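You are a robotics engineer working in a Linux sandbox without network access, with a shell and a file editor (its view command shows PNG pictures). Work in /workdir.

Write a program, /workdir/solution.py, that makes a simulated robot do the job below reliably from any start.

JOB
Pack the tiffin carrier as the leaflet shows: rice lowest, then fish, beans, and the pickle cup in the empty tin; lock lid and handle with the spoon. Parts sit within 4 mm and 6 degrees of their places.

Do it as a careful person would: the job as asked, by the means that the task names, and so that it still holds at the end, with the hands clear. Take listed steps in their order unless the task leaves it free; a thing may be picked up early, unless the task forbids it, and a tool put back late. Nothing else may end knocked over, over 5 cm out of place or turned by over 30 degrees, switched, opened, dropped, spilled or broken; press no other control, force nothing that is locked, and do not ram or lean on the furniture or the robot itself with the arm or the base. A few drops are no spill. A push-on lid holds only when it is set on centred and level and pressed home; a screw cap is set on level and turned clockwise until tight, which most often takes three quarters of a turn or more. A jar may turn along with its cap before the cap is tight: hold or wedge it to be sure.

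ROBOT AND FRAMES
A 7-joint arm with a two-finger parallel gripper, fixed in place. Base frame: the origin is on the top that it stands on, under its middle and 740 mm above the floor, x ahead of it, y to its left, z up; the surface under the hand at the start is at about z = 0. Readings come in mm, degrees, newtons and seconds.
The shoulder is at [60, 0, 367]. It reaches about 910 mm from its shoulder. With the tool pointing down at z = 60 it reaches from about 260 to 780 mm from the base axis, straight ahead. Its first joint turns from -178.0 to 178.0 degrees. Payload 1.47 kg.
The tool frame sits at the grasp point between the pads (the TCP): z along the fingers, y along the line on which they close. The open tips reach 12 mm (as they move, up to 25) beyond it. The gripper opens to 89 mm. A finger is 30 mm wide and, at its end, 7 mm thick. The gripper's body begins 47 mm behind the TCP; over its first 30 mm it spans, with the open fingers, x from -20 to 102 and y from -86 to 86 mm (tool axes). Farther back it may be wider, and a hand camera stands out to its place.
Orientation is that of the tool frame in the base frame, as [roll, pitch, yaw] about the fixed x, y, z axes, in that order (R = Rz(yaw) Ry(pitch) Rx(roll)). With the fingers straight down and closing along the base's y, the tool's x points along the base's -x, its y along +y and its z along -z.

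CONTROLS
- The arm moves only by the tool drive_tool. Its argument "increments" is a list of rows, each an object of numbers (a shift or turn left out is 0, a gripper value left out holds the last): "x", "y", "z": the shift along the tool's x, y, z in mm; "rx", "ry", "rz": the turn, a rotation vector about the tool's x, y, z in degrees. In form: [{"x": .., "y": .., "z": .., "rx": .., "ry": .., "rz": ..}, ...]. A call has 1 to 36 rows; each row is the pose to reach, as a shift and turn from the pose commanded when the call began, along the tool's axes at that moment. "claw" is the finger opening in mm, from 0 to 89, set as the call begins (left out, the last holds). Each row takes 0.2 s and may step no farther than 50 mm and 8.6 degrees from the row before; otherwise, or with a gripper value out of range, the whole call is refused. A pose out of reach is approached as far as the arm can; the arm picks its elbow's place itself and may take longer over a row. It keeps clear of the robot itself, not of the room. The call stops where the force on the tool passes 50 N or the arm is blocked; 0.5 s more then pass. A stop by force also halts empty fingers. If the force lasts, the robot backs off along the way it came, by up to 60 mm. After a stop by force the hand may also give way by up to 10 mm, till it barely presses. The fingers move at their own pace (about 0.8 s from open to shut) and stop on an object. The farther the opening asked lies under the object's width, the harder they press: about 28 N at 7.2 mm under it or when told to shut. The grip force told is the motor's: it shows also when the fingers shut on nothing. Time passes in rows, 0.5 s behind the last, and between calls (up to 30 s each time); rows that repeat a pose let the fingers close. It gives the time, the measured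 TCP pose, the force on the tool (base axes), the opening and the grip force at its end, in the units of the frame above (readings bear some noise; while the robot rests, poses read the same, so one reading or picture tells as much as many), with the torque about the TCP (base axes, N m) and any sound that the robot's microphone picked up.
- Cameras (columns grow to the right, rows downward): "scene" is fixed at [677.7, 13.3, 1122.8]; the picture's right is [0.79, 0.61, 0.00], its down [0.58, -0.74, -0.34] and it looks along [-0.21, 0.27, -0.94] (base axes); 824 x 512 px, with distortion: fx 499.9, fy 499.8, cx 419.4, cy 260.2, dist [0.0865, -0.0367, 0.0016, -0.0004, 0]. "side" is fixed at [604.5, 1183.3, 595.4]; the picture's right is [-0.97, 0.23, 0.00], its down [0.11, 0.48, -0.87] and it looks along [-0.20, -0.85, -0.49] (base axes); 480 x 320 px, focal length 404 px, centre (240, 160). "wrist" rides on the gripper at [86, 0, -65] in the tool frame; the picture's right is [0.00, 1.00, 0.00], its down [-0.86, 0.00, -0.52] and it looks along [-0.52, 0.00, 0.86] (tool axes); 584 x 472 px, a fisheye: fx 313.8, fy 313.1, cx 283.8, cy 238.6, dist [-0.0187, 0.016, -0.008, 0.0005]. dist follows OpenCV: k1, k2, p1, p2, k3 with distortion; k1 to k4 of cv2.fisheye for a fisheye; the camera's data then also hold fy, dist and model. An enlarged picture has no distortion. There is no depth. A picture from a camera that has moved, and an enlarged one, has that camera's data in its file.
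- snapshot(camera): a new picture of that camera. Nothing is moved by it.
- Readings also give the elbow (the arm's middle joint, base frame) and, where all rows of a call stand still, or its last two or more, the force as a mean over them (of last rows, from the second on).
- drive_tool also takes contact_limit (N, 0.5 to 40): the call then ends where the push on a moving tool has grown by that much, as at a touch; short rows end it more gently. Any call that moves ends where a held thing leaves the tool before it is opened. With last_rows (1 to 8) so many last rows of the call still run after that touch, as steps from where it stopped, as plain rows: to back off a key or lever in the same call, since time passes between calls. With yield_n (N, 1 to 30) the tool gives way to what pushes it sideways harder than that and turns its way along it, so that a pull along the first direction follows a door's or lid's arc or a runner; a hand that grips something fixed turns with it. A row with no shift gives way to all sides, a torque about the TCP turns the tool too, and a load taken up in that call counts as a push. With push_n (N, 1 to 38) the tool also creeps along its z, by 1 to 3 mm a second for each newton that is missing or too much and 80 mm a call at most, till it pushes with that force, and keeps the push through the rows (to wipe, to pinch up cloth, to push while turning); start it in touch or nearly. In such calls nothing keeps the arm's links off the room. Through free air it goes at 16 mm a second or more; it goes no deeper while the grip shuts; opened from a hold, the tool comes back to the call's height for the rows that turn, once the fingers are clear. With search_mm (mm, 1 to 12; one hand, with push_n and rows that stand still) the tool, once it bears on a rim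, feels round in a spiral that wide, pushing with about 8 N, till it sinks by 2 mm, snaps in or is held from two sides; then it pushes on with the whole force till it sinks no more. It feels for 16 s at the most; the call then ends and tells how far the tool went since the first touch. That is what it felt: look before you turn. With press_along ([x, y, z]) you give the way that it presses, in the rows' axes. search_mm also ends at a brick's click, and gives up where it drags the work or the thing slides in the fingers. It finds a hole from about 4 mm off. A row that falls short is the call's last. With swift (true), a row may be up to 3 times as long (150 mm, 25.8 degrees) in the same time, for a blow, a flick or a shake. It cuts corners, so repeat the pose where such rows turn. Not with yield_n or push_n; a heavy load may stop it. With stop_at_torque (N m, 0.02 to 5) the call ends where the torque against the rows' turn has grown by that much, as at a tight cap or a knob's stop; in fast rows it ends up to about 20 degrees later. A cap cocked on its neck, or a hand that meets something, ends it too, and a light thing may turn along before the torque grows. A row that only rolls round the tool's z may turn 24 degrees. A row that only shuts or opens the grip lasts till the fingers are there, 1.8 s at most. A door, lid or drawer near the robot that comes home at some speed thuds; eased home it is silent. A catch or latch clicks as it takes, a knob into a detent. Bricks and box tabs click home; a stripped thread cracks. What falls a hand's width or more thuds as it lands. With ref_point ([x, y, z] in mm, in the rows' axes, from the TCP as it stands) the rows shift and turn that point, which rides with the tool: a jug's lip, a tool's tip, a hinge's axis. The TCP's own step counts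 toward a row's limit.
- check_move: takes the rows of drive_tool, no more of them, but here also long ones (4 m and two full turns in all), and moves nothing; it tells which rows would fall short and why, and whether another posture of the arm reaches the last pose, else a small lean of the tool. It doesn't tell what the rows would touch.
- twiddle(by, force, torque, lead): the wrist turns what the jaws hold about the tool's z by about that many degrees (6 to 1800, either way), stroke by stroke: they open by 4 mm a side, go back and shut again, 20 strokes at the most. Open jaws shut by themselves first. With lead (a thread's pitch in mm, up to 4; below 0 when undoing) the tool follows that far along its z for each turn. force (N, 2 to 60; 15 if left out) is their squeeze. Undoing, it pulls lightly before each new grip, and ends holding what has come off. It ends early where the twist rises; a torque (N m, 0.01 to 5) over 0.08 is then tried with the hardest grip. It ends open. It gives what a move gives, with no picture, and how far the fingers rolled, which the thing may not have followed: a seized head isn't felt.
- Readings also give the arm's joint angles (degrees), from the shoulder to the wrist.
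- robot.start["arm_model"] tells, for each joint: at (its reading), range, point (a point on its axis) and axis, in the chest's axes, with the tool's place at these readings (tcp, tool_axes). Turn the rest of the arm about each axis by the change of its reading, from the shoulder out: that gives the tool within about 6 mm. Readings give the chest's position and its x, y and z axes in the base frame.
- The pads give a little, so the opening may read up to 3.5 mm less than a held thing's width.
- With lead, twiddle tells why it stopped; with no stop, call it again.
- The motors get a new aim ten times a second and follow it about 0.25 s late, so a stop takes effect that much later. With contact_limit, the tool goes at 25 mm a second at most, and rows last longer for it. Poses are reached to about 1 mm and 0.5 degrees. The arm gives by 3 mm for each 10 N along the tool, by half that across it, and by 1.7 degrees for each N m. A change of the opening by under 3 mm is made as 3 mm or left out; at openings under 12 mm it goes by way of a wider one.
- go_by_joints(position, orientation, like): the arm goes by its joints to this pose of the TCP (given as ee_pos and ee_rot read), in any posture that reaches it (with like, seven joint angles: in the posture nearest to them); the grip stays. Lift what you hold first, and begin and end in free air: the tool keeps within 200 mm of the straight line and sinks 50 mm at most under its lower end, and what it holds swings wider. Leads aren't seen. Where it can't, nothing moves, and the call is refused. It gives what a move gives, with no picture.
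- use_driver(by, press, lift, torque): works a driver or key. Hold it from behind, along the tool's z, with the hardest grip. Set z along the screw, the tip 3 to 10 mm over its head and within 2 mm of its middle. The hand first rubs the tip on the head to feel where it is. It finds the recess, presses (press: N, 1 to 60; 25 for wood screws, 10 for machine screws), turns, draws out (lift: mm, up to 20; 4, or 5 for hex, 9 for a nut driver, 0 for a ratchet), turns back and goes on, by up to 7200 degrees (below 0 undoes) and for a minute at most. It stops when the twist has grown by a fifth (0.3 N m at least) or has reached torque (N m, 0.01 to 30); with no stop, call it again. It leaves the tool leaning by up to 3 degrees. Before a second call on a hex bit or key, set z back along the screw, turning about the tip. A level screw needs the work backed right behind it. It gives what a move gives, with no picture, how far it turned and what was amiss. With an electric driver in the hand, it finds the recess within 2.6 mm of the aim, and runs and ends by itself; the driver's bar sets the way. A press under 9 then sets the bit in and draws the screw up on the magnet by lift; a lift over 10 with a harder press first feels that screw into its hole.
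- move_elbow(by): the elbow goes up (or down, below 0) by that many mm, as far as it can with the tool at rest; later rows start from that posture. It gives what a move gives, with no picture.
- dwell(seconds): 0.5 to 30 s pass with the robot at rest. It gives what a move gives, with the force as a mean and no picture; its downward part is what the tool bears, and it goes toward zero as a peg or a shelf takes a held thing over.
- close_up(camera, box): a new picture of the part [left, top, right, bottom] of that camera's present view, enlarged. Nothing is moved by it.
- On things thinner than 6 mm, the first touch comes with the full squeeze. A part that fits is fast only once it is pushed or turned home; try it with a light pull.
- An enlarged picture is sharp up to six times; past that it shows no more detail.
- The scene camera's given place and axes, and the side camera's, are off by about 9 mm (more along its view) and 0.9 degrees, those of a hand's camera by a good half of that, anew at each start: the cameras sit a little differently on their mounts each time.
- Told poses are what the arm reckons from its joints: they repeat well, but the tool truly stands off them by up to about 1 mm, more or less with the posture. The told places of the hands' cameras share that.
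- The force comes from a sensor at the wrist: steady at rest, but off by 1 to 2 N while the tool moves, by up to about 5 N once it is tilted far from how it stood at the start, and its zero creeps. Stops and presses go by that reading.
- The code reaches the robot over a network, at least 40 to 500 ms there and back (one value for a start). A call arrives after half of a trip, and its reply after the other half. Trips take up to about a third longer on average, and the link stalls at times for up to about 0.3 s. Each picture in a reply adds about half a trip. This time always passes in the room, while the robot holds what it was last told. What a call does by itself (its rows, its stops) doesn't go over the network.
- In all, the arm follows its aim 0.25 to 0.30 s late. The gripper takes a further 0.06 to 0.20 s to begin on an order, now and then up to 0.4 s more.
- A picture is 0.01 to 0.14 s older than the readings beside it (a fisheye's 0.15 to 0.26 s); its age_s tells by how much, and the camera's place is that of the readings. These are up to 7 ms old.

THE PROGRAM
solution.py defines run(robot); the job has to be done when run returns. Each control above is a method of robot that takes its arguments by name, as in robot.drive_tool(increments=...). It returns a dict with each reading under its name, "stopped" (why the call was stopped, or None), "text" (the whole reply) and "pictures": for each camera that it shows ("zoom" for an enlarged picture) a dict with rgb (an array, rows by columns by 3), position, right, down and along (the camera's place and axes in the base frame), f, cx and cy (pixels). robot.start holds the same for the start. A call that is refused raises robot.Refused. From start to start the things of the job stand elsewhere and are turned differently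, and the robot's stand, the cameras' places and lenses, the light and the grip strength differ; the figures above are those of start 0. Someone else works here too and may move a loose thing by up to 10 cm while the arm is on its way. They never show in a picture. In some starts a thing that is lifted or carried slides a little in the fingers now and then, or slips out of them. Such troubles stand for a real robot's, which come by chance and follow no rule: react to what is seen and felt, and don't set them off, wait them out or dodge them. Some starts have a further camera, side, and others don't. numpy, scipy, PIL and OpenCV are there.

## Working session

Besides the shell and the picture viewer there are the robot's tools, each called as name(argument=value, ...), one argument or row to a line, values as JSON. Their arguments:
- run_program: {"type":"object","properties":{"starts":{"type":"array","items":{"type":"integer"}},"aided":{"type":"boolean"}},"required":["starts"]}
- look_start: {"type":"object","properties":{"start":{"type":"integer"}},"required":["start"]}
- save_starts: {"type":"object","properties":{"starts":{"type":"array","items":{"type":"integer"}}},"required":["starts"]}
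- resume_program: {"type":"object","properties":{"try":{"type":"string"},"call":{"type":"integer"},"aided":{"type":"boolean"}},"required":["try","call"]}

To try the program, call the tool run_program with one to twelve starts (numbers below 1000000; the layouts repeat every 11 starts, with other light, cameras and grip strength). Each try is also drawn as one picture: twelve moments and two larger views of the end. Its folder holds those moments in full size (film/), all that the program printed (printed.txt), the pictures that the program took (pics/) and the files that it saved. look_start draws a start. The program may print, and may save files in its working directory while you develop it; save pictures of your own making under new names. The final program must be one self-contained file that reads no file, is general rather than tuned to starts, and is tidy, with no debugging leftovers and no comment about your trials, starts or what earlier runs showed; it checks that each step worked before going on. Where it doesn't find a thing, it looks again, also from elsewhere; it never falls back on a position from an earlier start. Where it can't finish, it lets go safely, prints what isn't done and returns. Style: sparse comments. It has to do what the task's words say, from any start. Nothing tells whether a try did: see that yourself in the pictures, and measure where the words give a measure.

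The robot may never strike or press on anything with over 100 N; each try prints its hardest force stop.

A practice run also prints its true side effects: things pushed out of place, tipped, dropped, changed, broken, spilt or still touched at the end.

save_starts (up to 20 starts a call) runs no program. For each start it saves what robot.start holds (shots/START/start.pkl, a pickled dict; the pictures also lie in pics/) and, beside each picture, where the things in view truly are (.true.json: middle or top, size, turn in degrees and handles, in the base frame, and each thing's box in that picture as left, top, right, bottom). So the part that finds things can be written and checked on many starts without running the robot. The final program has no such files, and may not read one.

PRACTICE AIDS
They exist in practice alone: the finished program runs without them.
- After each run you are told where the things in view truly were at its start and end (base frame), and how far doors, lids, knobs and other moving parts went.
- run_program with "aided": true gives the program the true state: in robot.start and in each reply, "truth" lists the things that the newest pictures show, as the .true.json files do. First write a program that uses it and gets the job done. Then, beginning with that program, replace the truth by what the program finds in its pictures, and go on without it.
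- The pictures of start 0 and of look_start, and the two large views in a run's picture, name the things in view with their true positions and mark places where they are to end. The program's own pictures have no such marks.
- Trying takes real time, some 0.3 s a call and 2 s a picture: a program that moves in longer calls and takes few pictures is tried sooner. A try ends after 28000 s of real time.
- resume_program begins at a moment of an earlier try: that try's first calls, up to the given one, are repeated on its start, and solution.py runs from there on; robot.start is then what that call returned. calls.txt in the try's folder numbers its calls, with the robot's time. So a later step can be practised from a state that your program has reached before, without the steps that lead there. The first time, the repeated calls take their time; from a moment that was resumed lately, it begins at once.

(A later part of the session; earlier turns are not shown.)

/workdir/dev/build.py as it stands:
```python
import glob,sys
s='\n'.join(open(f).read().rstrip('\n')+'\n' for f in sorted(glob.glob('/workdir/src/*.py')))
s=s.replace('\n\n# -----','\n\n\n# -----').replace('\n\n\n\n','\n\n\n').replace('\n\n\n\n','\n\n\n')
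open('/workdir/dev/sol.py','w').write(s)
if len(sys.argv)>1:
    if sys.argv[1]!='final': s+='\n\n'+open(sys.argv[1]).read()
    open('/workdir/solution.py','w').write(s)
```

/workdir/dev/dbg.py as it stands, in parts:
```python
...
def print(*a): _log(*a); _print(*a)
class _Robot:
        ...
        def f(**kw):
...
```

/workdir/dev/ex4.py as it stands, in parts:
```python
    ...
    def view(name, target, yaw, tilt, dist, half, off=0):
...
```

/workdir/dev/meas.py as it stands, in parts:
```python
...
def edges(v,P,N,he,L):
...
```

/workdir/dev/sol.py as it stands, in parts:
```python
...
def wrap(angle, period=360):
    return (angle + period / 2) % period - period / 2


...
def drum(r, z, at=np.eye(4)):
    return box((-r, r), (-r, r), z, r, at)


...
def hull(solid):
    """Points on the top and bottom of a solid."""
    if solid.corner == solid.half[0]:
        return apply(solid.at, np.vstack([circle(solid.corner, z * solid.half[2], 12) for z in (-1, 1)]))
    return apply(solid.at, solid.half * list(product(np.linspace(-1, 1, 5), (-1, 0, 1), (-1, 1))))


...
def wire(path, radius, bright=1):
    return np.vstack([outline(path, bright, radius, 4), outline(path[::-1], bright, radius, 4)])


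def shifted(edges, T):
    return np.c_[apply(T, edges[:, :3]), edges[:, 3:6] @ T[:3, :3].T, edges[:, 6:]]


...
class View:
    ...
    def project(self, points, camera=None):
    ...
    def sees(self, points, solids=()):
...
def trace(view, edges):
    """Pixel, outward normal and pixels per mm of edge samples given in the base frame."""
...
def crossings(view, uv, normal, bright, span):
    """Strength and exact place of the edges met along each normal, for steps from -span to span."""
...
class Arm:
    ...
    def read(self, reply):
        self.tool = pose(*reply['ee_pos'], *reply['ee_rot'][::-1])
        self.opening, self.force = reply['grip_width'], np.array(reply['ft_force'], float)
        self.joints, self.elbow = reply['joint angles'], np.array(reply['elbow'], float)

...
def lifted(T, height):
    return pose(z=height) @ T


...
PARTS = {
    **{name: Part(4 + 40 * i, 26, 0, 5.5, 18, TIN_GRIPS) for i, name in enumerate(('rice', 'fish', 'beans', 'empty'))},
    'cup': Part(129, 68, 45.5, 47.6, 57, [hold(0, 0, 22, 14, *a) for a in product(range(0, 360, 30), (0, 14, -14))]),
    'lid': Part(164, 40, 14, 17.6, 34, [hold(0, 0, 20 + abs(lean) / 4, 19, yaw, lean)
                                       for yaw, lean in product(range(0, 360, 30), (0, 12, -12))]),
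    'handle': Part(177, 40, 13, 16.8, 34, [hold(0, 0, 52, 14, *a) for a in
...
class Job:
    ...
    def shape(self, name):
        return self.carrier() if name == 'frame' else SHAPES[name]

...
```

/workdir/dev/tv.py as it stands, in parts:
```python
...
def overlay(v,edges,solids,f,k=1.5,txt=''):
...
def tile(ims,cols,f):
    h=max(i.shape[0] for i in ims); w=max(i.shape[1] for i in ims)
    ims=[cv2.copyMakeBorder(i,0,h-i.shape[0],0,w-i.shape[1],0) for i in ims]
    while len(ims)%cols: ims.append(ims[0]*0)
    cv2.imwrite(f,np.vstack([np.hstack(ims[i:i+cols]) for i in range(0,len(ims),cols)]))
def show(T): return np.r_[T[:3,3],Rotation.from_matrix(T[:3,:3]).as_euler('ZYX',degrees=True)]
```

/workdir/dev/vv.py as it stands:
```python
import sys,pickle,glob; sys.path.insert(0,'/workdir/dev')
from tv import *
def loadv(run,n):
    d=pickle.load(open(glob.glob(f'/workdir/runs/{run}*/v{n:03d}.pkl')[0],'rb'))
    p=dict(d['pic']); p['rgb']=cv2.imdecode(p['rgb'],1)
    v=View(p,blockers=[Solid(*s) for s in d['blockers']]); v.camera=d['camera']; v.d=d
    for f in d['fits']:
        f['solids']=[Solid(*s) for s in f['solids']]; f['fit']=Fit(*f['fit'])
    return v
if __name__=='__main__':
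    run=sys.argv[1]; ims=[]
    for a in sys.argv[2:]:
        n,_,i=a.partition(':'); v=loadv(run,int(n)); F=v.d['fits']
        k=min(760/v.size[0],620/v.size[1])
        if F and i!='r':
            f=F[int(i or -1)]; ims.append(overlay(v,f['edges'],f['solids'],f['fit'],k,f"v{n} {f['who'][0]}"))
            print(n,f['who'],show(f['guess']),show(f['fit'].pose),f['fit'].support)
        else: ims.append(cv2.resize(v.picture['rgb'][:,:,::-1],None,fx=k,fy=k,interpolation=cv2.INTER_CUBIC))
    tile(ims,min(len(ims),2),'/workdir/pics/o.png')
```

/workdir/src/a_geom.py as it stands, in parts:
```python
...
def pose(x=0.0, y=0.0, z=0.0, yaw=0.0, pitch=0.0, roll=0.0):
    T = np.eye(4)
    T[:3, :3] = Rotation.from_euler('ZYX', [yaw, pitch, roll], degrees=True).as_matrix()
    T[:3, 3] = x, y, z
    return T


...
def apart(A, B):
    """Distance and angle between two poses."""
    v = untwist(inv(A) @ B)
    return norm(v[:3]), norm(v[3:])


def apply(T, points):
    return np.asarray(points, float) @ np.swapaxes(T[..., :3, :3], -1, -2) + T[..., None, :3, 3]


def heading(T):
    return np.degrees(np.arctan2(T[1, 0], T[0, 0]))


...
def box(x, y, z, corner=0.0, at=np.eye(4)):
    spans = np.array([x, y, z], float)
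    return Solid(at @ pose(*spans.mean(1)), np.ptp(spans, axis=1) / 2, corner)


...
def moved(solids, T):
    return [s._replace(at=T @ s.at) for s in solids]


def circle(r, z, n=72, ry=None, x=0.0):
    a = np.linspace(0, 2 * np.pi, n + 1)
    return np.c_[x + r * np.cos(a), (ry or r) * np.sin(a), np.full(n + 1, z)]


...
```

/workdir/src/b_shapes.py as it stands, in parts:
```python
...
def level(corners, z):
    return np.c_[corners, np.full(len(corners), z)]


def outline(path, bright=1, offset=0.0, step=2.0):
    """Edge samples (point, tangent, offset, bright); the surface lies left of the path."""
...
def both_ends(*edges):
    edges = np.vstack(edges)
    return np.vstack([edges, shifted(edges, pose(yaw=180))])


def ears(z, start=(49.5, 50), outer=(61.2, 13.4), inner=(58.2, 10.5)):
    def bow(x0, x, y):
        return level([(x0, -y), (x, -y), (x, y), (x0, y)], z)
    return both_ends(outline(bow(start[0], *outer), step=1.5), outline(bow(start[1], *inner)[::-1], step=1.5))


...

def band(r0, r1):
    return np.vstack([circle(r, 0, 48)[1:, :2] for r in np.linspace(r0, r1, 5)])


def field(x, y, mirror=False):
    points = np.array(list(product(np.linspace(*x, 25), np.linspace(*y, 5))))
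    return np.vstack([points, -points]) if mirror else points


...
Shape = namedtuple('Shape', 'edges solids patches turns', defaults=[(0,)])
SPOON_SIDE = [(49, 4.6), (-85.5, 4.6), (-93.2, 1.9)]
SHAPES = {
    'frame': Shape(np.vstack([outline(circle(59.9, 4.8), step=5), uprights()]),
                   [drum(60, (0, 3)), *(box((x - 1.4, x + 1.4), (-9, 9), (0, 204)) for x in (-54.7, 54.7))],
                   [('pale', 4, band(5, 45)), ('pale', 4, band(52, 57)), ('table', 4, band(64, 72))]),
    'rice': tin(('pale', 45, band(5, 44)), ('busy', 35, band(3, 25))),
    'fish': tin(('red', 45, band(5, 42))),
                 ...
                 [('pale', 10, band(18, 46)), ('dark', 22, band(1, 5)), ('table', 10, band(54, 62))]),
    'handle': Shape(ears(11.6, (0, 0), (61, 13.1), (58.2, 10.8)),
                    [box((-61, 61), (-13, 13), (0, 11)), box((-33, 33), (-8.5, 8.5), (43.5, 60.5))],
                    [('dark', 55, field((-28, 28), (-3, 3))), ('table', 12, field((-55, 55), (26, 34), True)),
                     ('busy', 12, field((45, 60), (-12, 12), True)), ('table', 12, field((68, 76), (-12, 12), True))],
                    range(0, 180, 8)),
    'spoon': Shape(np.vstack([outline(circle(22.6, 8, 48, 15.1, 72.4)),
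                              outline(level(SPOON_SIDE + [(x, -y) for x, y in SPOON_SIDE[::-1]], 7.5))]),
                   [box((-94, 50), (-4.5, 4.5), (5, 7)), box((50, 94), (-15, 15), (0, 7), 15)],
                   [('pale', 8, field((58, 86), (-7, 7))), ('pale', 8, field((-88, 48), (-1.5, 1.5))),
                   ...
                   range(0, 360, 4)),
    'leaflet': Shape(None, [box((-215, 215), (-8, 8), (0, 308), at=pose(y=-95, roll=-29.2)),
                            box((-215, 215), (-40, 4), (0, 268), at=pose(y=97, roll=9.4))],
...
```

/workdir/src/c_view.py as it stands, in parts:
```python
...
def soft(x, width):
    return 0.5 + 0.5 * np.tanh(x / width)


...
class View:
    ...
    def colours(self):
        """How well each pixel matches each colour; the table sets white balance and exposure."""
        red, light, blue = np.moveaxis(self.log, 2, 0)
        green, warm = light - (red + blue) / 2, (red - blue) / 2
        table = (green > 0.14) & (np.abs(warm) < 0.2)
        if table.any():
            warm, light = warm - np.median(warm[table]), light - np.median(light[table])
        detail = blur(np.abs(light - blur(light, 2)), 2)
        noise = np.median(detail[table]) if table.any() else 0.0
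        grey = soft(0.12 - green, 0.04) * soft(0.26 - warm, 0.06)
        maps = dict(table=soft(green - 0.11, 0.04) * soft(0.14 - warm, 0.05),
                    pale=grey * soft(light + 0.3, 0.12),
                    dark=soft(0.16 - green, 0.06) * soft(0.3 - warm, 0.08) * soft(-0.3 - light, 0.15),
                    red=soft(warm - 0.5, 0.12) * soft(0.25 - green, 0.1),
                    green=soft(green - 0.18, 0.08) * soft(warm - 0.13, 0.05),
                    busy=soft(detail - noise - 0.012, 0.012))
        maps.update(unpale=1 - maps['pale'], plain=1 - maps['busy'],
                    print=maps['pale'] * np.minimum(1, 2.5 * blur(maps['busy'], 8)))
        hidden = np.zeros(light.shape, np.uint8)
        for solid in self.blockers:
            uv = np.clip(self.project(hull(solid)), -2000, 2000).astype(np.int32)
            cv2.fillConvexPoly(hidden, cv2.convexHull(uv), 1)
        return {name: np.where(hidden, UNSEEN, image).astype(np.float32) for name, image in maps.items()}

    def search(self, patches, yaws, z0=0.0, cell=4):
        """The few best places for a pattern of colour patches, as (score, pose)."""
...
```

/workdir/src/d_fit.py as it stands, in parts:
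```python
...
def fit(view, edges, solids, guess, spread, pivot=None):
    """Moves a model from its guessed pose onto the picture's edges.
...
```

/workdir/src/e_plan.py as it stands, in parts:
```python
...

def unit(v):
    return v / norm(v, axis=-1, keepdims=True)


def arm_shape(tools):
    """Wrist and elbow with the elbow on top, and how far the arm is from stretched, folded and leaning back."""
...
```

View /workdir/pics/a.png

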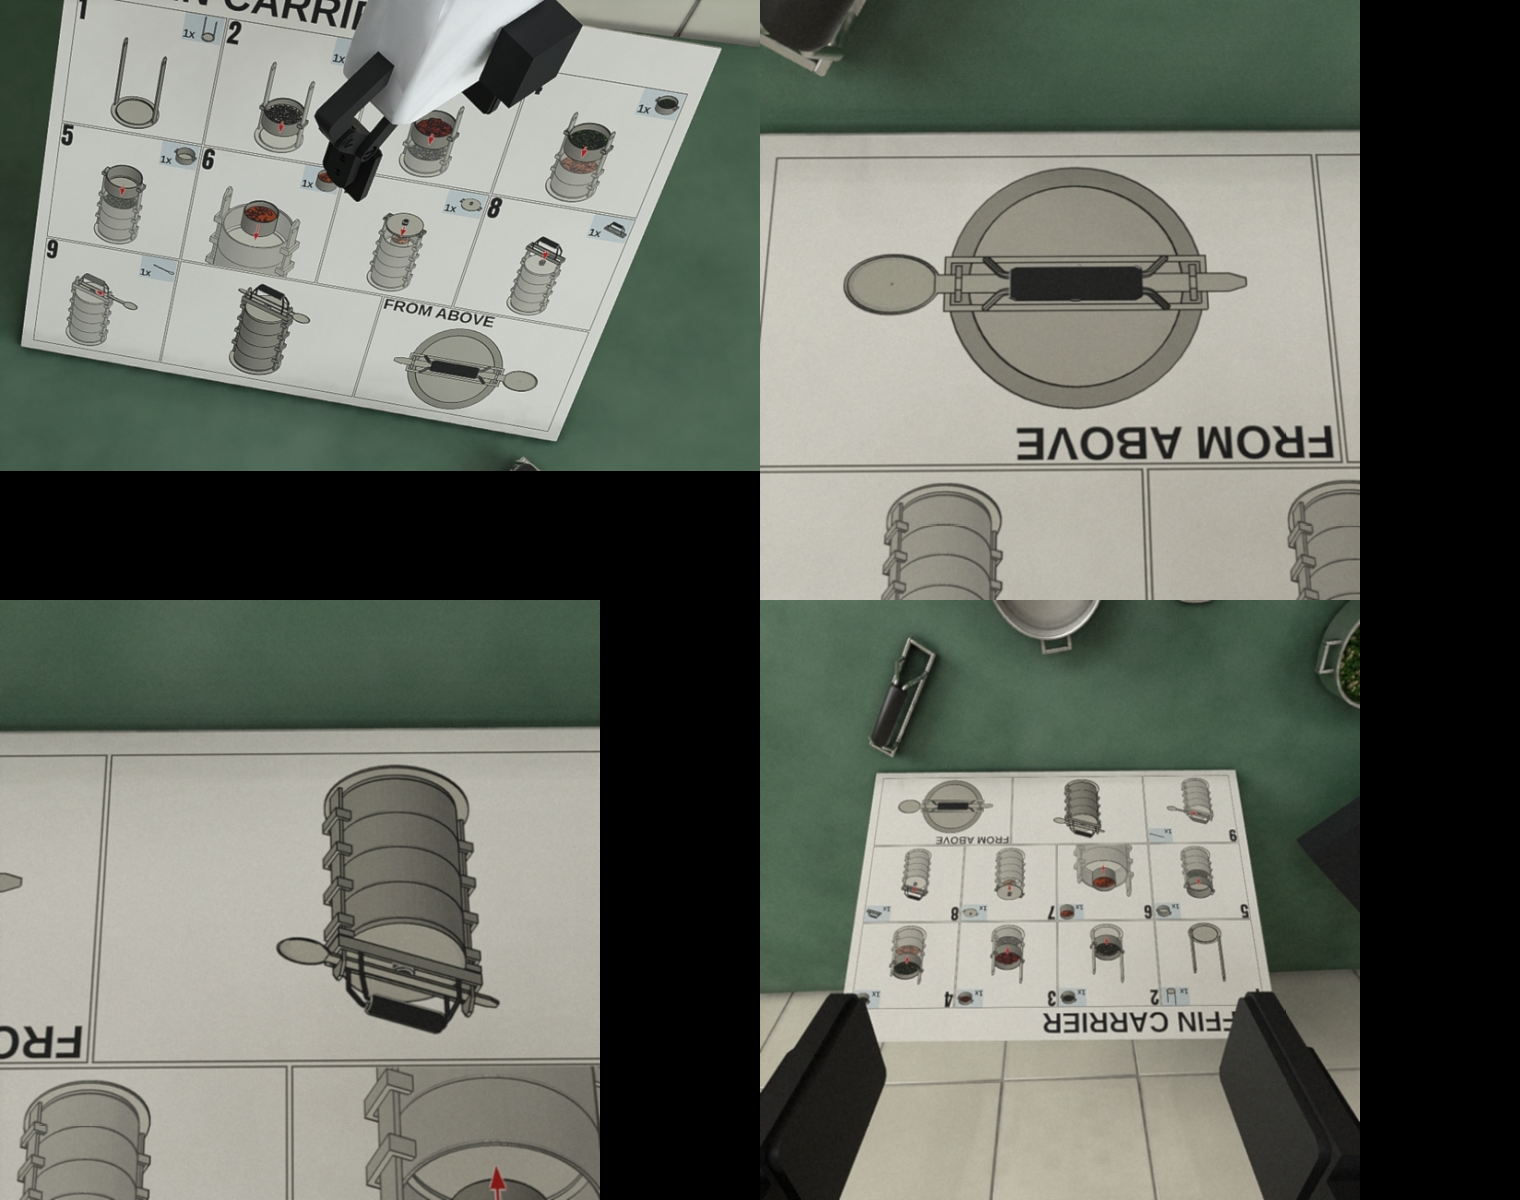

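```bash
cd /workdir; cp -r src dev/src_013; python3 - <<'E'
import re
s=open('src/b_shapes.py').read()
old=s[s.index("    'spoon': Shape("):s.index("                   [box((-94, 50)")]
s=s.replace(old,"""    'spoon': Shape(np.vstack([*(outline(circle(22.6 * k, 8, 48, 15.1 * k, BOWL), 0, step=9) for k in (1, 0.93)),
                              outline(level(SPOON_SIDE + [(x, -y) for x, y in SPOON_SIDE[::-1]], 7.5), 0, step=5)]),
""")
s=s.replace("SPOON_SIDE = [(49, 4.6), (-85.5, 4.6), (-93.2, 1.9)]","BOWL, TIP = 72.4, -93.2\nSPOON_SIDE = [(49, 4.6), (-85.5, 4.6), (TIP, 1.9)]")
s=s.replace("""    'leaflet': Shape(""","""    'rest': Shape(both_ends(outline(level([(50, -19.8), (60, -19.8), (60, 19.8), (50, 19.8), (50, -19.8)], 18.8), 0)),
                  [box((-62.5, 62.5), (-20, 20), (0, 4)), *(box((x - 5, x + 5), (-20, 20), (0, 19.5)) for x in (-55, 55))],
                  [('brown', 10, field((-56, 56), (9, 16), True)), ('table', 10, field((-56, 56), (28, 34), True)),
                   ('table', 10, field((70, 78), (-18, 18), True))],
                  range(0, 180, 6)),
    'leaflet': Shape(""")
open('src/b_shapes.py','w').write(s)
s=open('src/c_view.py').read()
s=s.replace("""                    green=soft(""","""                    brown=soft(warm - 0.25, 0.08) * soft(0.15 - green, 0.06),
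                    green=soft(""")
open('src/c_view.py','w').write(s)
s=open('src/d_fit.py').read()
s+='''

def fit_best(view, shape, guesses, spread, pivot):
    """The best fit from several guesses, the likeliest first; pivot is given in the thing's frame."""
    results = [fit(view, shape.edges, shape.solids, T, spread, T @ pivot) for T in guesses]
    best = max(results, key=lambda r: r.support - 0.004 * apart(guesses[0], r.pose)[0])
    return fit(view, shape.edges, shape.solids, best.pose, np.minimum(spread, 1), best.pose @ pivot)


def spoon_lies(view, guess):
    """Ways in which a spoon that looks like the guess can lie: on its rest, across it or on the table."""
    eye, ends = view.camera[:3, 3], apply(guess, [(BOWL, 0, 7), (TIP, 0, 7)])
    for heights in ((21, 21), (7, 2), (11, 2), (7, 22), (7, 45), (21, 2), (32, 6)):
        bowl, tip = eye + (ends - eye) * ((heights - eye[2]) / (ends[:, 2] - eye[2]))[:, None]
        x, y, z = unit(bowl - tip)
        yield pose(*bowl, *np.degrees([np.arctan2(y, x), -np.arcsin(z)])) @ pose(-BOWL, 0, -7)
'''
open('src/d_fit.py','w').write(s)
s=open('src/e_plan.py').read()
u='''def unit(v):
    return v / norm(v, axis=-1, keepdims=True)


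'''
s=s.replace(u,''); open('src/e_plan.py','w').write(s)
s=open('src/a_geom.py').read()
s=s.replace("def heading(T):",u+"def heading(T):"); open('src/a_geom.py','w').write(s)
E
python3 dev/build.py; cd dev; cat > t_sp4.py <<'E'
from vv import *
S=SHAPES['spoon']; P=pose(BOWL,0,7)
for run,ns in [('013_start0',[91,92,95,96,98,99]),('013_start1',[96,97]),('013_start2',[95,96]),('013_start3',[76,77,94,95,97,98])]:
    prev=None
    for n in ns:
        v=loadv(run,n); f=v.d['fits'][0]; t=time.time()
        if 'spot' in f['who']: r=fit_best(v,S,list(spoon_lies(v,f['guess'])),[4,4,3,3,3,3],P)
        else: r=fit_best(v,S,[prev],[3,3,3,3,2,2],P)
        prev=r.pose
        print(run[-6:],n,f['who'][1],show(r.pose),'%.2f'%r.support,'bowl z %.1f'%(r.pose@P)[2,3],v.d['truth'].get('spoon'),'%.1fs'%(time.time()-t))
        if 'spot' in f['who']:
            w=loadv(run,n-1); c=w.search(SHAPES['rest'].patches,SHAPES['rest'].turns); v.blockers+=moved(S.solids,r.pose)
            R=SHAPES['rest']; rr=fit(v,R.edges,R.solids,c[0][1],[5,5,.7,0,0,5])
            print('    rest',['%.2f'%x[0] for x in c],show(c[0][1])[:4],show(rr.pose)[:4],'%.2f'%rr.support,v.d['truth'].get('spoon rest'))
v=loadv('013_start2',109); f=v.d['fits'][-1]; r=fit(v,S.edges,S.solids,f['guess'],f['spread']); print(show(inv(f['guess'])@r.pose),r.support,f['fit'].support)
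E
python3 t_sp4.py
```

```text
start0 91 new [519.6  227.2   13.44  79.81   0.06  -0.3 ] 0.86 bowl z 20.4 ([519.0, 228.0], 15.0, 80.0, 0) 0.4s
    rest ['0.64', '0.30', '0.24', '0.24'] [514. 208.   0.  78.] [517.76 216.04  -0.32  79.7 ] 0.71 ([517.0, 216.0], 0.0, 80.0, 0)
start0 92 new [519.59 225.84  13.42  79.74   0.18   0.03] 0.85 bowl z 20.2 ([519.0, 228.0], 15.0, 80.0, 0) 0.1s
start0 95 new [484.77 175.78   0.27  59.25  -4.18   0.12] 0.84 bowl z 12.5 ([484.0, 176.0], -5.0, 59.0, 4) 0.4s
    rest ['0.47', '0.25', '0.23', '0.23'] [514. 220.   0.  78.] [518.22 216.09  -0.41  79.81] 0.86 ([517.0, 216.0], 0.0, 80.0, 0)
start0 96 new [483.79 175.72   0.05  59.19  -3.92  -0.09] 0.85 bowl z 12.0 ([484.0, 176.0], -5.0, 59.0, 4) 0.1s
start0 98 new [484.85 175.62   0.32  59.16  -3.92   0.15] 0.82 bowl z 12.2 ([484.0, 176.0], -5.0, 59.0, 4) 0.4s
    rest ['0.51', '0.26', '0.24', '0.22'] [518. 220.   0.  78.] [518.39 215.9   -0.46  79.29] 0.81 ([517.0, 216.0], 0.0, 79.0, 0)
start0 99 new [484.39 174.68   0.7   59.09  -3.92  -0.13] 0.84 bowl z 12.6 ([484.0, 176.0], -5.0, 59.0, 4) 0.1s
start1 96 new [556.06 -99.83  13.62  52.66  -0.22  -0.35] 0.86 bowl z 20.9 ([557.0, -99.0], 15.0, 53.0, 0) 0.4s
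    rest ['0.58', '0.27', '0.24', '0.23'] [ 546. -112.    0.   54.] [ 549.24 -109.02   -0.11   52.63] 0.77 ([549.0, -109.0], 0.0, 53.0, 0)
start1 97 new [ 555.63 -100.12   13.98   52.6     0.06   -0.11] 0.83 bowl z 20.9 ([557.0, -99.0], 15.0, 53.0, 0) 0.1s
start2 95 new [558.47  -8.82  13.23  38.4   -0.27  -0.28] 0.82 bowl z 20.6 ([558.0, -8.0], 15.0, 38.0, 0) 0.4s
    rest ['0.59', '0.28', '0.23', '0.20'] [542. -20.   0.  36.] [549.47 -16.18  -0.18  38.36] 0.76 ([548.0, -16.0], 0.0, 38.0, 0)
start2 96 new [558.51  -9.45  14.03  38.4   -0.2   -1.15] 0.84 bowl z 21.3 ([558.0, -8.0], 15.0, 38.0, 0) 0.1s
start3 76 new [616.89   7.36  14.09  43.4    0.06  -0.19] 0.86 bowl z 21.0 ([617.0, 8.0], 15.0, 43.0, 0) 0.4s
    rest ['0.59', '0.26', '0.23', '0.23'] [602.  -4.   0.  42.] [608.75  -0.59   0.08  43.38] 0.77 ([608.0, 0.0], 0.0, 43.0, 0)
start3 77 new [616.22   6.88  14.09  43.43   0.05  -0.02] 0.83 bowl z 21.0 ([617.0, 8.0], 15.0, 43.0, 0) 0.1s
start3 94 new [621.14  11.56  16.31  42.35  13.08  -2.32] 0.81 bowl z 6.7 ([621.0, 13.0], -4.0, 42.0, 14) 0.4s
    rest ['0.52', '0.24', '0.24', '0.19'] [594. -20.   0.  48.] [596.97 -23.44  -0.04  54.49] 0.72 ([596.0, -23.0], 0.0, 55.0, 0)
start3 95 new [620.72  11.39  17.65  42.31  13.24  -2.85] 0.82 bowl z 7.9 ([621.0, 13.0], -4.0, 42.0, 14) 0.1s
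start3 97 new [621.84  11.21  17.34  45.57  13.4   -1.94] 0.81 bowl z 7.4 ([622.0, 13.0], -4.0, 46.0, 14) 0.4s
    rest ['0.59', '0.24', '0.24', '0.18'] [594. -20.   0.  48.] [597.04 -23.53  -0.13  54.49] 0.71 ([596.0, -23.0], 0.0, 55.0, 0)
start3 98 new [621.25  11.14  17.53  45.51  13.21  -2.12] 0.79 bowl z 7.8 ([622.0, 13.0], -4.0, 46.0, 14) 0.1s
[ 0.6  -1.17 -0.04 -0.    0.51  0.02] 0.7549229112562801 0.863356354709953
```

```bash
cd /workdir/dev; cat > t_hand.py <<'E'
from vv import *
import os
rows={}
for run in ['013_start0','013_start1','013_start2','013_start3']:
    for fn in sorted(glob.glob(f'/workdir/runs/{run}/v*.pkl')):
        n=int(fn[-7:-4]); v=loadv(run,n); F=v.d['fits']
        if not F or F[0]['who'][0]!='check_grasp': continue
        name=v.d['held']; S=SHAPES[name]; tool=v.d['tool']; g=F[0]['guess']
        if name=='spoon': g=tool@inv(PARTS['spoon'].grips[0])
        pv=tool@pose(z=14)
        G=[lifted(pv@pose(pitch=sag)@inv(pv)@g,-drop) for sag,drop in product((0,5,-5),(0,4,8))]
        t=time.time(); r=fit_best(v,S,G,[1.5,.5,1.5,1,1.5,1],inv(g)@pv); t=time.time()-t
        tr=v.d['truth'].get(name); old=F[-1]['fit']
        def err(T):
            pts=apply(T,np.vstack([hull(s) for s in S.solids])); tilt=np.degrees(np.arccos(T[2,2]))
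            return np.r_[T[:2,3]-tr[0],wrap(heading(T)-tr[2],180)*(name!='cup'),tilt-tr[3]]
        d=np.abs(apply(r.pose,S.edges[:,:3])-apply(old.pose,S.edges[:,:3])).max()
        rows.setdefault(name,[]).append([r.support,old.support,d,t,*np.abs(err(r.pose)),*np.abs(err(old.pose))])
        if name!='spoon' and d>1.5 or name=='spoon' and np.abs(err(r.pose)).max()>1.6: print(run[-6:],n,name,'%.2f %.2f d=%.1f'%(r.support,old.support,d),err(r.pose),err(old.pose),tr[3])
for k,R in rows.items(): R=np.array(R); print(k,len(R),R.mean(0),R[:,0].min())
E
python3 t_hand.py
```

```text
start0 36 fish 0.73 0.73 d=2.0 [-0.32  0.51  0.3   0.33] [ 1.34  1.32 -0.74 -0.66] 1
start0 43 beans 0.86 0.85 d=1.7 [ 0.32 -0.25  0.26  0.8 ] [ 1.66 -0.38  0.4   0.27] 0
start0 87 handle 0.67 0.65 d=3.7 [ 0.55 -0.54  0.45  1.34] [ 0.05 -0.28  0.61 -0.9 ] 1
start1 58 empty 0.67 0.69 d=2.3 [ 0.56  1.   -0.15 -1.76] [-0.41  0.63  0.23 -0.98] 2
start1 72 cup 0.78 0.76 d=2.6 [0.56 0.44 0.   2.11] [ 1.82  0.12  0.   -0.46] 1
start1 87 handle 0.68 0.68 d=2.3 [ 0.07 -0.13  0.15  2.94] [ 0.8  -0.05 -0.1   0.86] 0
start1 89 handle 0.60 0.59 d=4.3 [-1.65 -0.75  0.03  1.26] [-1.34 -1.11  0.22 -0.77] 3
start1 105 spoon 0.77 0.78 d=0.1 [-1.4  -1.67 -0.45  0.03] [-1.37 -1.68 -0.44  0.07] 0
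start2 64 cup 0.78 0.77 d=2.0 [ 0.41 -0.26 -0.    2.74] [-0.13  0.43 -0.    1.21] 0
start2 66 cup 0.80 0.77 d=1.5 [-0.55 -0.4  -0.    1.82] [-0.08 -0.74 -0.   -0.63] 1
start2 87 handle 0.71 0.74 d=4.9 [ 1.    0.58 -0.26  1.26] [ 1.12  0.17 -0.09  0.04] 0
start2 90 handle 0.59 0.58 d=2.9 [ 0.72 -0.46 -0.84 -2.44] [ 0.45 -0.23 -0.71 -1.25] 3
start2 99 spoon 0.80 0.55 d=0.2 [-0.55  1.66  0.22  0.25] [-0.65  1.86  0.19  0.16] 0
start3 51 cup 0.75 0.74 d=2.2 [2.65 0.73 0.   0.09] [0.84 0.4  0.   0.84] 0
start3 70 handle 0.69 0.68 d=4.4 [-0.33 -0.27 -0.05  1.61] [-0.18  0.47 -0.54 -0.46] 1
rice 15 [0.76 0.76 0.2  0.45 0.65 0.43 0.5  0.58 0.64 0.47 0.51 0.55] 0.6882894593838953
fish 15 [0.77 0.78 0.5  0.44 0.55 0.69 0.37 0.51 0.65 0.68 0.36 0.59] 0.7207949375250368
beans 16 [0.78 0.78 0.35 0.45 0.53 0.31 0.29 0.36 0.56 0.33 0.33 0.34] 0.68854710520162
empty 13 [0.75 0.75 0.5  0.43 0.58 0.48 0.44 0.75 0.68 0.45 0.44 0.75] 0.6360473603345472
cup 18 [0.76 0.76 0.74 0.29 0.89 0.38 0.   0.99 0.85 0.4  0.   0.75] 0.7091059465981013
lid 12 [0.82 0.83 0.08 0.36 0.47 0.37 0.3  0.46 0.48 0.38 0.27 0.46] 0.7345977955413876
handle 18 [0.63 0.63 1.61 0.46 0.58 0.64 0.37 1.48 0.57 0.6  0.38 1.18] 0.49461813758866036
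spoon 31 [0.73 0.66 4.43 0.39 0.64 1.02 0.27 0.24 2.28 2.05 0.69 1.49] 0.587444114915395
```

```bash
cd /workdir/dev; python3 vv.py 013_start2 85:r 86:r 87:r 90:r
```

```text
(no output)
```

View /workdir/pics/o.png

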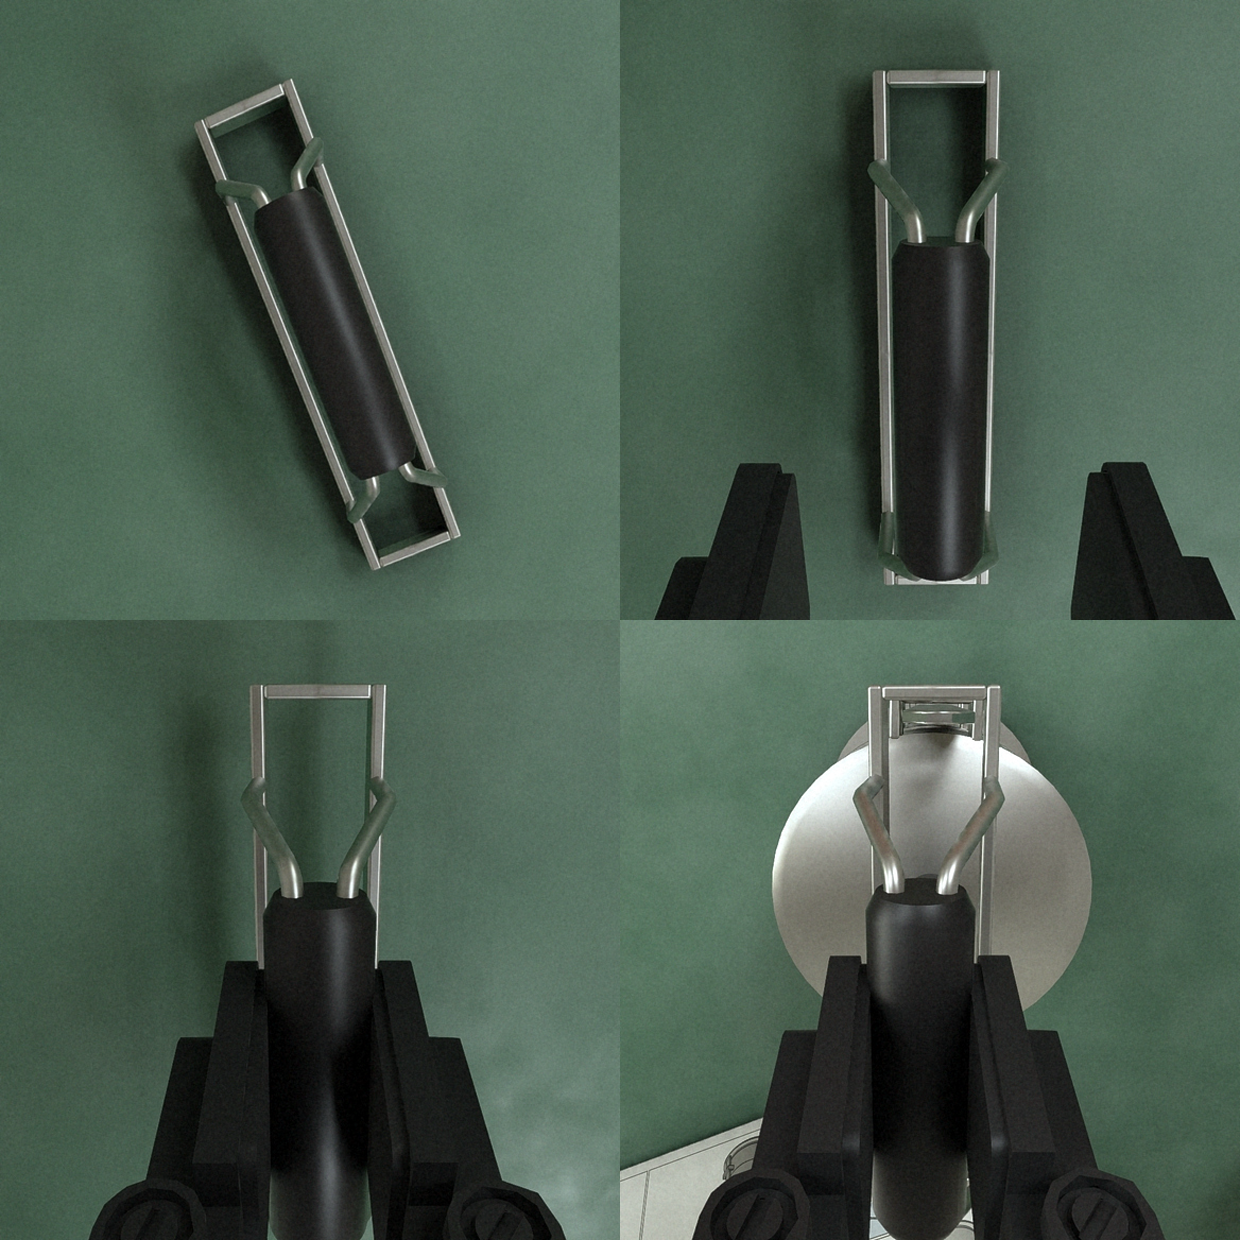

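```bash
cd /workdir/dev; cat > t_han.py <<'E'
from vv import *
from scipy.optimize import minimize
H=SHAPES['handle']
def model(p):
    xa,ya,xb,yb,zb,xc,yc,zc,yd,zd,r,xe,re,ze=p
    W=[wire([(xa,s*ya,12),(xb,s*yb,zb),(xc,s*yc,zc),(31,s*yd,zd)],r,0) for s in(1,-1)]
    ring=shifted(outline(circle(re,0,24),0),pose(xe,0,ze,pitch=90))
    return both_ends(*W,ring)
SOL=[H.solids[0],drum(8.3,(-29,29),pose(z=52,pitch=90))]
vs=[]
for run in ['013_start0','013_start1','013_start2','013_start3']:
    for fn in sorted(glob.glob(f'/workdir/runs/{run}/v*.pkl')):
        v=loadv(run,int(fn[-7:-4])); F=v.d['fits']
        if F and F[-1]['who'][0]=='measure' and len(F[-1]['edges'])==len(H.edges) and F[-1]['fit'].support>.55 and F[-1]['solids'][-1].half[0]==33: vs.append(v)
print(len(vs))
def score(p,sig):
    R=[]; E=model(p)
    for v in vs:
        T=v.d['fits'][-1]['fit'].pose; e=shifted(E,T); e=e[v.sees(e[:,:3],moved(SOL,T))]
        uv,n,s=trace(v,e); st,pl=crossings(v,uv,n,e[:,7],14)
        R.append((st*np.exp(-.5*(pl/np.median(s)/sig)**2)).max(1).mean())
    return np.mean(R)
x=np.array([43,12,43,12,25,37,4.2,51,4.2,52,1.7,31,7.3,52.])
# triangulate marked corners first
def tri(obs):
    def f(X): return np.concatenate([v.project(apply(v.d['fits'][-1]['fit'].pose,[X*m]))[0]-(np.array(px)+.5)/min(760/v.size[0],620/v.size[1])+.5 for v,m,px in obs])
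    r=least_squares(f,[40,8,30.]); return r.x,np.abs(r.fun).max()
a,b=loadv('013_start2',85),loadv('013_start2',86)
sg=np.sign((inv(a.d['fits'][-1]['fit'].pose)@b.camera)[0,3]); 
for sy in (1,-1):
  m=lambda sx,s:np.array([sx*sg,s*sy,1])
  print(tri([(a,m(1,1),(223,187)),(a,m(1,-1),(317,145)),(a,m(-1,1),(356,514)),(a,m(-1,-1),(440,479)),(b,m(1,1),(256,170)),(b,m(1,-1),(379,168))]),
      tri([(a,m(1,1),(261,191)),(a,m(1,-1),(298,175)),(a,m(-1,1),(373,491)),(a,m(-1,-1),(411,476)),(b,m(1,1),(296,222)),(b,m(1,-1),(345,220))]))
E
python3 t_han.py
```

```text
10
(array([41.61, 11.77, 30.84]), np.float64(3.972332845838139)) (array([34.23,  4.28, 54.04]), np.float64(4.335557068623785))
(array([ 41.61, -11.77,  30.84]), np.float64(3.972332571146012)) (array([34.23, -4.28, 54.04]), np.float64(4.335557480208223))
```

```bash
cd /workdir/dev; cat >> t_han.py <<'E'
x=np.array([41.6,11.8,41.6,11.8,30.8,35,4.3,53,4.3,53,1.7,30,7.3,52.])
for sig in (.8,.4):
    r=minimize(lambda p:-score(p,sig)+1e-4*((p-x)**2).sum(),x,method='Powell',options=dict(maxfev=500,xtol=.1)); x=r.x; print(sig,x,r.fun)
ims=[]
for n in (85,86,87,90):
    v=loadv('013_start2',n); f=v.d['fits'][-1]; E=np.vstack([H.edges,model(x)]); r=fit(v,E,SOL,f['fit'].pose,[1.5,.5,1.5,1,2,1],f['pivot'])
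    print(show(r.pose),r.support,v.d['truth']['handle']); ims.append(overlay(v,E,SOL,r,620/v.size[1]))
tile(ims,2,'/workdir/pics/o.png')
E
python3 t_han.py
```

```text
10
(array([41.61, 11.77, 30.84]), np.float64(3.972332845838139)) (array([34.23,  4.28, 54.04]), np.float64(4.335557068623785))
(array([ 41.61, -11.77,  30.84]), np.float64(3.972332571146012)) (array([34.23, -4.28, 54.04]), np.float64(4.335557480208223))
0.8 [43.7  11.44 41.79 11.66 31.18 33.81  4.33 52.98  4.59 52.39  1.71 31.1   3.94 55.38] -0.8193495242486019
0.4 [43.77 11.43 41.75 11.57 31.   33.8   4.33 52.98  4.59 52.39  1.71 31.04  3.32 55.44] -0.6686464484256747
[660.47 398.13   0.14  55.49  -0.13   0.53] 0.6429866383185786 ([660.0, 397.0], 0.0, 55.0, 0)
[661.05 398.04   0.35  55.87  -0.32   0.16] 0.5850949082138625 ([660.0, 397.0], 0.0, 55.0, 0)
[661.08 398.07  22.12  55.97   0.53   0.11] 0.6708642344388028 ([660.0, 398.0], 20.0, 56.0, 0)
[424.38 133.91 219.31 -63.62   2.58   0.25] 0.5099175617234429 ([424.0, 134.0], 218.0, -63.0, 3)
```

View /workdir/pics/o.png

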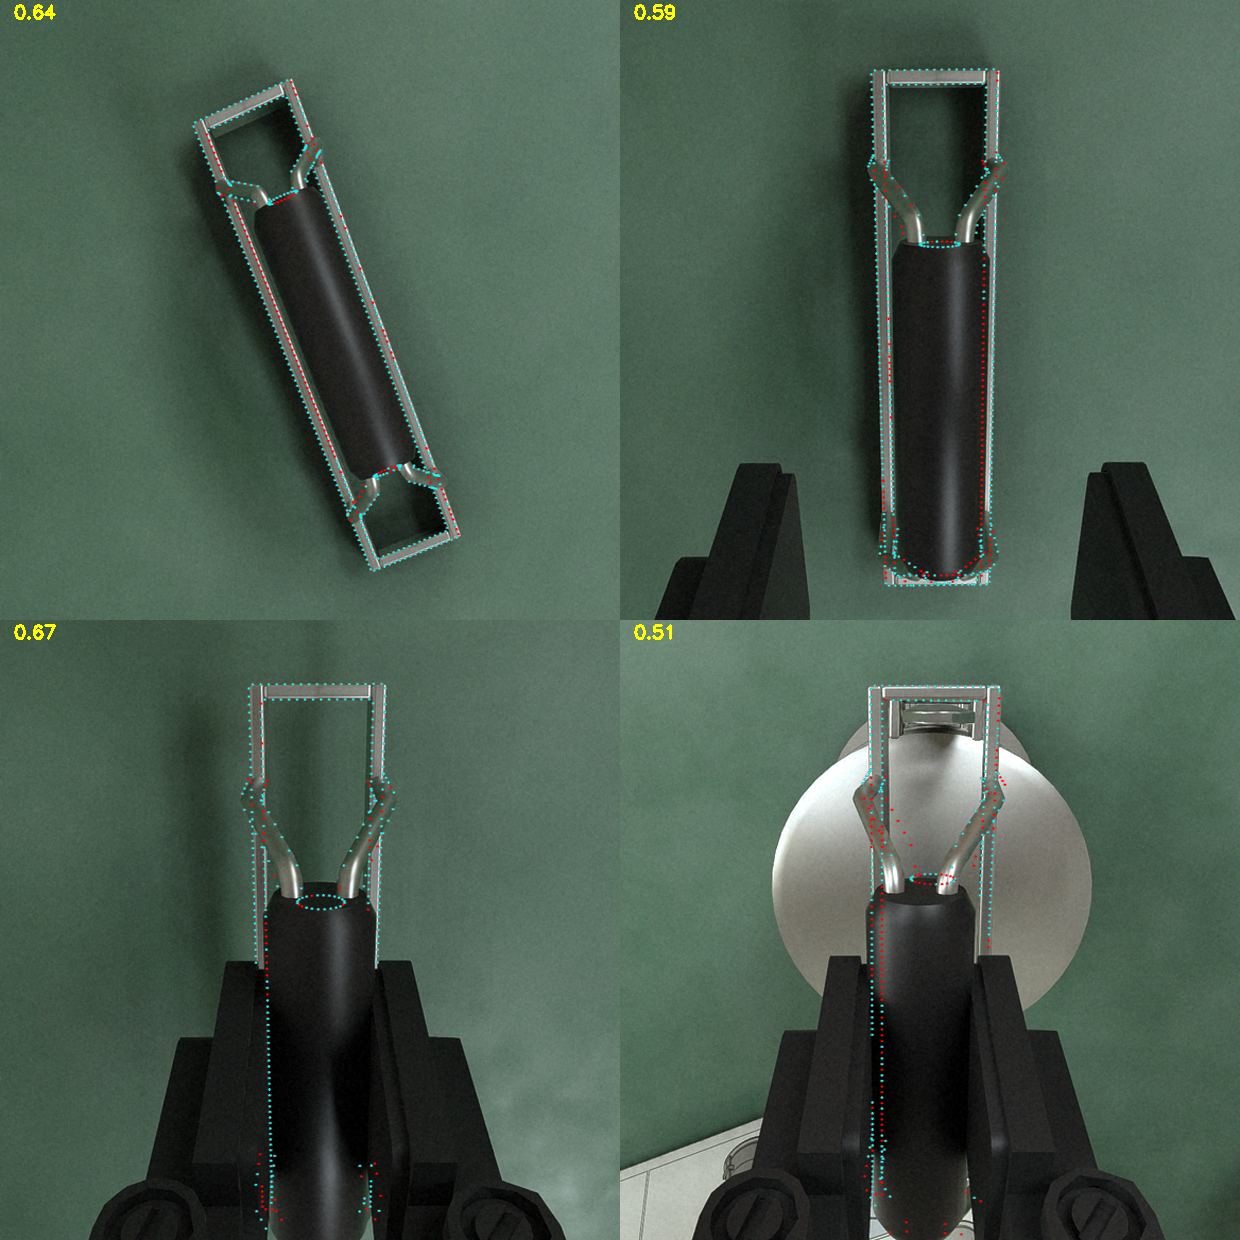

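```bash
cd /workdir; python3 - <<'E'
s=open('src/b_shapes.py').read()
old=s[s.index("    'handle': Shape("):s.index("                    [('dark', 55")]
s=s.replace(old,"""    'handle': Shape(np.vstack([ears(11.6, (0, 0), (61, 13.1), (58.2, 10.8)), bail()]),
                    [box((-61, 61), (-13, 13), (0, 11)), drum(8.6, (-31, 31), pose(z=52.5, pitch=90))],
""")
s=s.replace("def band(",'''def bail():
    legs = [wire([(43.8, 11.4 * s, 12), (41.8, 11.6 * s, 31), (33.8, 4.3 * s, 53)], 1.7, 0) for s in (-1, 1)]
    end = shifted(outline(circle(7.2, 0, 24), 0), pose(31, 0, 52.5, pitch=90))
    return both_ends(*legs, end, outline([(-28, 8.5, 52.5), (28, 8.5, 52.5)], 0))


def band(''')
open('src/b_shapes.py','w').write(s)
s=open('src/d_fit.py').read()
s=s.replace("r.support - 0.004 * apart(guesses[0], r.pose)[0])","r.support - np.dot([0.003, 0.008], apart(guesses[0], r.pose)))")
open('src/d_fit.py','w').write(s)
E
python3 dev/build.py; cd dev; sed -i "s/if name=='spoon': g=/if name in ('spoon',): g=/; s/name!='spoon' and d>1.5 or/name=='handle' or name!='spoon' and d>1.5 or/" t_hand.py
sed -i "s/print(run\[-6:\],n,name,/print(run[-6:],n,name,show(r.pose)[4:],/" t_hand.py; python3 t_hand.py
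```

```text
start0 82 handle [-0.72  0.04] 0.64 0.72 d=3.5 [1.32 0.85 0.43 0.72] [1.09 1.01 0.24 0.67] 0
start0 84 handle [0.71 0.52] 0.61 0.65 d=4.3 [-0.01  0.56  1.15 -0.12] [ 0.44  0.74  0.43 -0.57] 1
start0 85 handle [ 1.24 -0.44] 0.64 0.66 d=1.6 [-0.33  0.01  0.7   0.31] [-0.13 -0.03  0.61 -0.5 ] 1
start0 86 handle [ 0.72 -0.08] 0.66 0.67 d=0.8 [-0.11 -0.12  0.8  -0.28] [ 0.04 -0.2   0.63 -0.53] 1
start0 87 handle [0.45 0.38] 0.65 0.65 d=0.9 [-0.02 -0.25  0.78 -0.41] [ 0.05 -0.28  0.61 -0.9 ] 1
start1 58 empty [0.18 0.15] 0.67 0.69 d=2.3 [ 0.56  1.   -0.15 -1.76] [-0.41  0.63  0.23 -0.98] 2
start1 72 cup [ 0.56 -0.48] 0.76 0.76 d=1.8 [-0.25  0.73  0.   -0.26] [ 1.82  0.12  0.   -0.46] 1
start1 87 handle [-1.64  0.41] 0.63 0.68 d=7.4 [ 0.95  0.21 -0.09  1.7 ] [ 0.8  -0.05 -0.1   0.86] 0
start1 89 handle [ 1.22 -1.83] 0.59 0.59 d=0.5 [-1.32 -1.24  0.34 -0.8 ] [-1.34 -1.11  0.22 -0.77] 3
start1 90 handle [-2.76 -0.9 ] 0.59 0.49 d=4.0 [ 0.58 -1.57  0.16 -0.1 ] [ 0.02 -0.94  0.19 -2.84] 3
start1 91 handle [-2.94 -0.96] 0.59 0.50 d=3.3 [ 0.84 -1.48  0.19  0.1 ] [ 0.47 -0.96  0.18 -2.04] 3
start1 92 handle [-1.7  -1.18] 0.59 0.52 d=2.5 [ 0.19 -1.47  0.25  0.07] [-0.07 -1.05  0.21 -1.51] 2
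start1 105 spoon [0.03 0.01] 0.77 0.78 d=0.1 [-1.4  -1.67 -0.45  0.03] [-1.37 -1.68 -0.44  0.07] 0
start2 23 rice [0.2  0.47] 0.70 0.72 d=1.7 [-0.06 -0.27  0.07 -0.49] [ 0.42 -1.87  0.81 -0.18] 1
start2 64 cup [-1.13 -0.34] 0.75 0.77 d=1.8 [-0.87  1.54 -0.    1.18] [-0.13  0.43 -0.    1.21] 0
start2 87 handle [0.35 0.67] 0.69 0.74 d=1.3 [0.97 0.17 0.09 0.76] [ 1.12  0.17 -0.09  0.04] 0
start2 89 handle [ 0.38 -0.09] 0.49 0.63 d=2.2 [ 1.67 -0.13 -0.21 -4.61] [-0.54 -1.31 -0.02 -3.31] 5
start2 90 handle [-0.62 -1.54] 0.58 0.58 d=3.9 [ 0.13 -0.87 -0.39 -1.34] [ 0.45 -0.23 -0.71 -1.25] 3
start2 91 handle [-0.85 -1.24] 0.56 0.57 d=2.0 [ 0.62 -1.18 -0.85 -2.49] [ 0.87 -0.93 -0.79 -3.67] 4
start2 99 spoon [-0.19  0.17] 0.80 0.55 d=0.2 [-0.55  1.66  0.22  0.25] [-0.65  1.86  0.19  0.16] 0
start3 51 cup [-0.06 -0.07] 0.75 0.74 d=2.2 [2.65 0.73 0.   0.09] [0.84 0.4  0.   0.84] 0
start3 68 handle [0.28 0.13] 0.66 0.66 d=1.0 [ 0.13  0.35 -0.08  0.31] [0.42 0.44 0.73 0.62] 0
start3 70 handle [-0.6   1.03] 0.64 0.68 d=1.0 [ 0.21  0.51 -0.17  0.19] [-0.18  0.47 -0.54 -0.46] 1
start3 71 handle [-3.02  0.03] 0.64 0.64 d=4.7 [ 1.41  0.99 -0.22  2.02] [1.28 0.17 0.28 0.03] 1
start3 72 handle [-0.66  0.79] 0.64 0.65 d=0.8 [ 1.06  1.08 -0.38  0.03] [ 1.02  0.79 -0.23 -0.72] 1
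rice 15 [0.76 0.76 0.28 0.41 0.62 0.36 0.45 0.58 0.64 0.47 0.51 0.55] 0.6882894593838953
fish 15 [0.77 0.78 0.35 0.4  0.61 0.64 0.37 0.59 0.65 0.68 0.36 0.59] 0.7159323646155981
beans 16 [0.78 0.78 0.31 0.43 0.56 0.32 0.29 0.34 0.56 0.33 0.33 0.34] 0.68854710520162
empty 13 [0.75 0.75 0.48 0.42 0.61 0.45 0.43 0.73 0.68 0.45 0.44 0.75] 0.6360473603345472
cup 18 [0.75 0.76 0.69 0.28 0.96 0.46 0.   0.72 0.85 0.4  0.   0.75] 0.7091059465981013
lid 12 [0.82 0.83 0.08 0.33 0.47 0.37 0.3  0.46 0.48 0.38 0.27 0.46] 0.7345977955413876
handle 18 [0.62 0.63 2.54 0.69 0.66 0.72 0.4  0.91 0.57 0.6  0.38 1.18] 0.4904064480018896
spoon 31 [0.73 0.66 4.44 0.37 0.66 1.03 0.27 0.25 2.28 2.05 0.69 1.49] 0.5931507634026494
```

```bash
cd /workdir/dev; cat > t_han2.py <<'E'
from vv import *
S=SHAPES['handle']; ims=[]
for run,n in (('013_start2',89),('013_start3',71),('013_start1',87),('013_start2',91)):
    v=loadv(run,n); F=v.d['fits']; tool=v.d['tool']; g=F[0]['guess']; pv=tool@pose(z=14)
    G=[lifted(pv@pose(pitch=sag,roll=ro)@inv(pv)@g,-drop) for sag,drop,ro in product((0,4,-4),(0,4,8),(0,4,-4))]
    R=[fit(v,S.edges,S.solids,T,[1.5,.5,1.5,1.5,1.5,1],pv) for T in G]; R.sort(key=lambda r:-r.support)
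    print(n,v.d['truth']['handle'])
    for r in R[:4]: print('  ',show(r.pose),'%.3f'%r.support)
    ims.append(overlay(v,S.edges,S.solids,R[0],620/v.size[1]))
tile(ims,2,'/workdir/pics/o.png')
E
python3 t_han2.py
```

```text
89 ([477.0, 180.0], 263.0, -64.0, 5)
   [476.4  178.51 264.3  -64.3   -0.73  -3.91] 0.634
   [475.41 177.96 265.44 -63.06  -0.48  -4.4 ] 0.623
   [475.39 178.08 265.83 -63.07  -0.17  -4.36] 0.618
   [476.42 178.59 264.67 -64.26  -0.49  -3.89] 0.617
71 ([432.0, 104.0], 222.0, -139.0, 1)
   [433.32 104.33 222.1   41.3   -0.95  -0.2 ] 0.645
   [433.55 104.96 219.19  40.86  -3.42  -0.2 ] 0.639
   [433.38 104.36 221.2   41.16  -1.53  -0.51] 0.637
   [433.63 104.41 220.02  41.27  -2.52  -0.76] 0.636
87 ([676.0, 308.0], 20.0, -178.0, 0)
   [676.57 308.33  18.2    1.84  -0.25   0.42] 0.647
   [676.68 308.17  16.76   1.79  -1.01   0.23] 0.640
   [678.16 308.34  16.62   1.66  -4.4    0.4 ] 0.638
   [676.89 308.04  16.42   1.87  -1.63   0.03] 0.628
91 ([424.0, 135.0], 218.0, -63.0, 4)
   [424.67 133.8  222.18 -63.88  -1.1   -1.12] 0.596
   [424.86 133.56 221.68 -63.98  -2.25  -1.08] 0.583
   [424.73 132.94 218.22 -63.44  -3.91  -1.04] 0.568
   [424.37 133.62 219.21 -63.29  -0.48  -0.98] 0.556
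```

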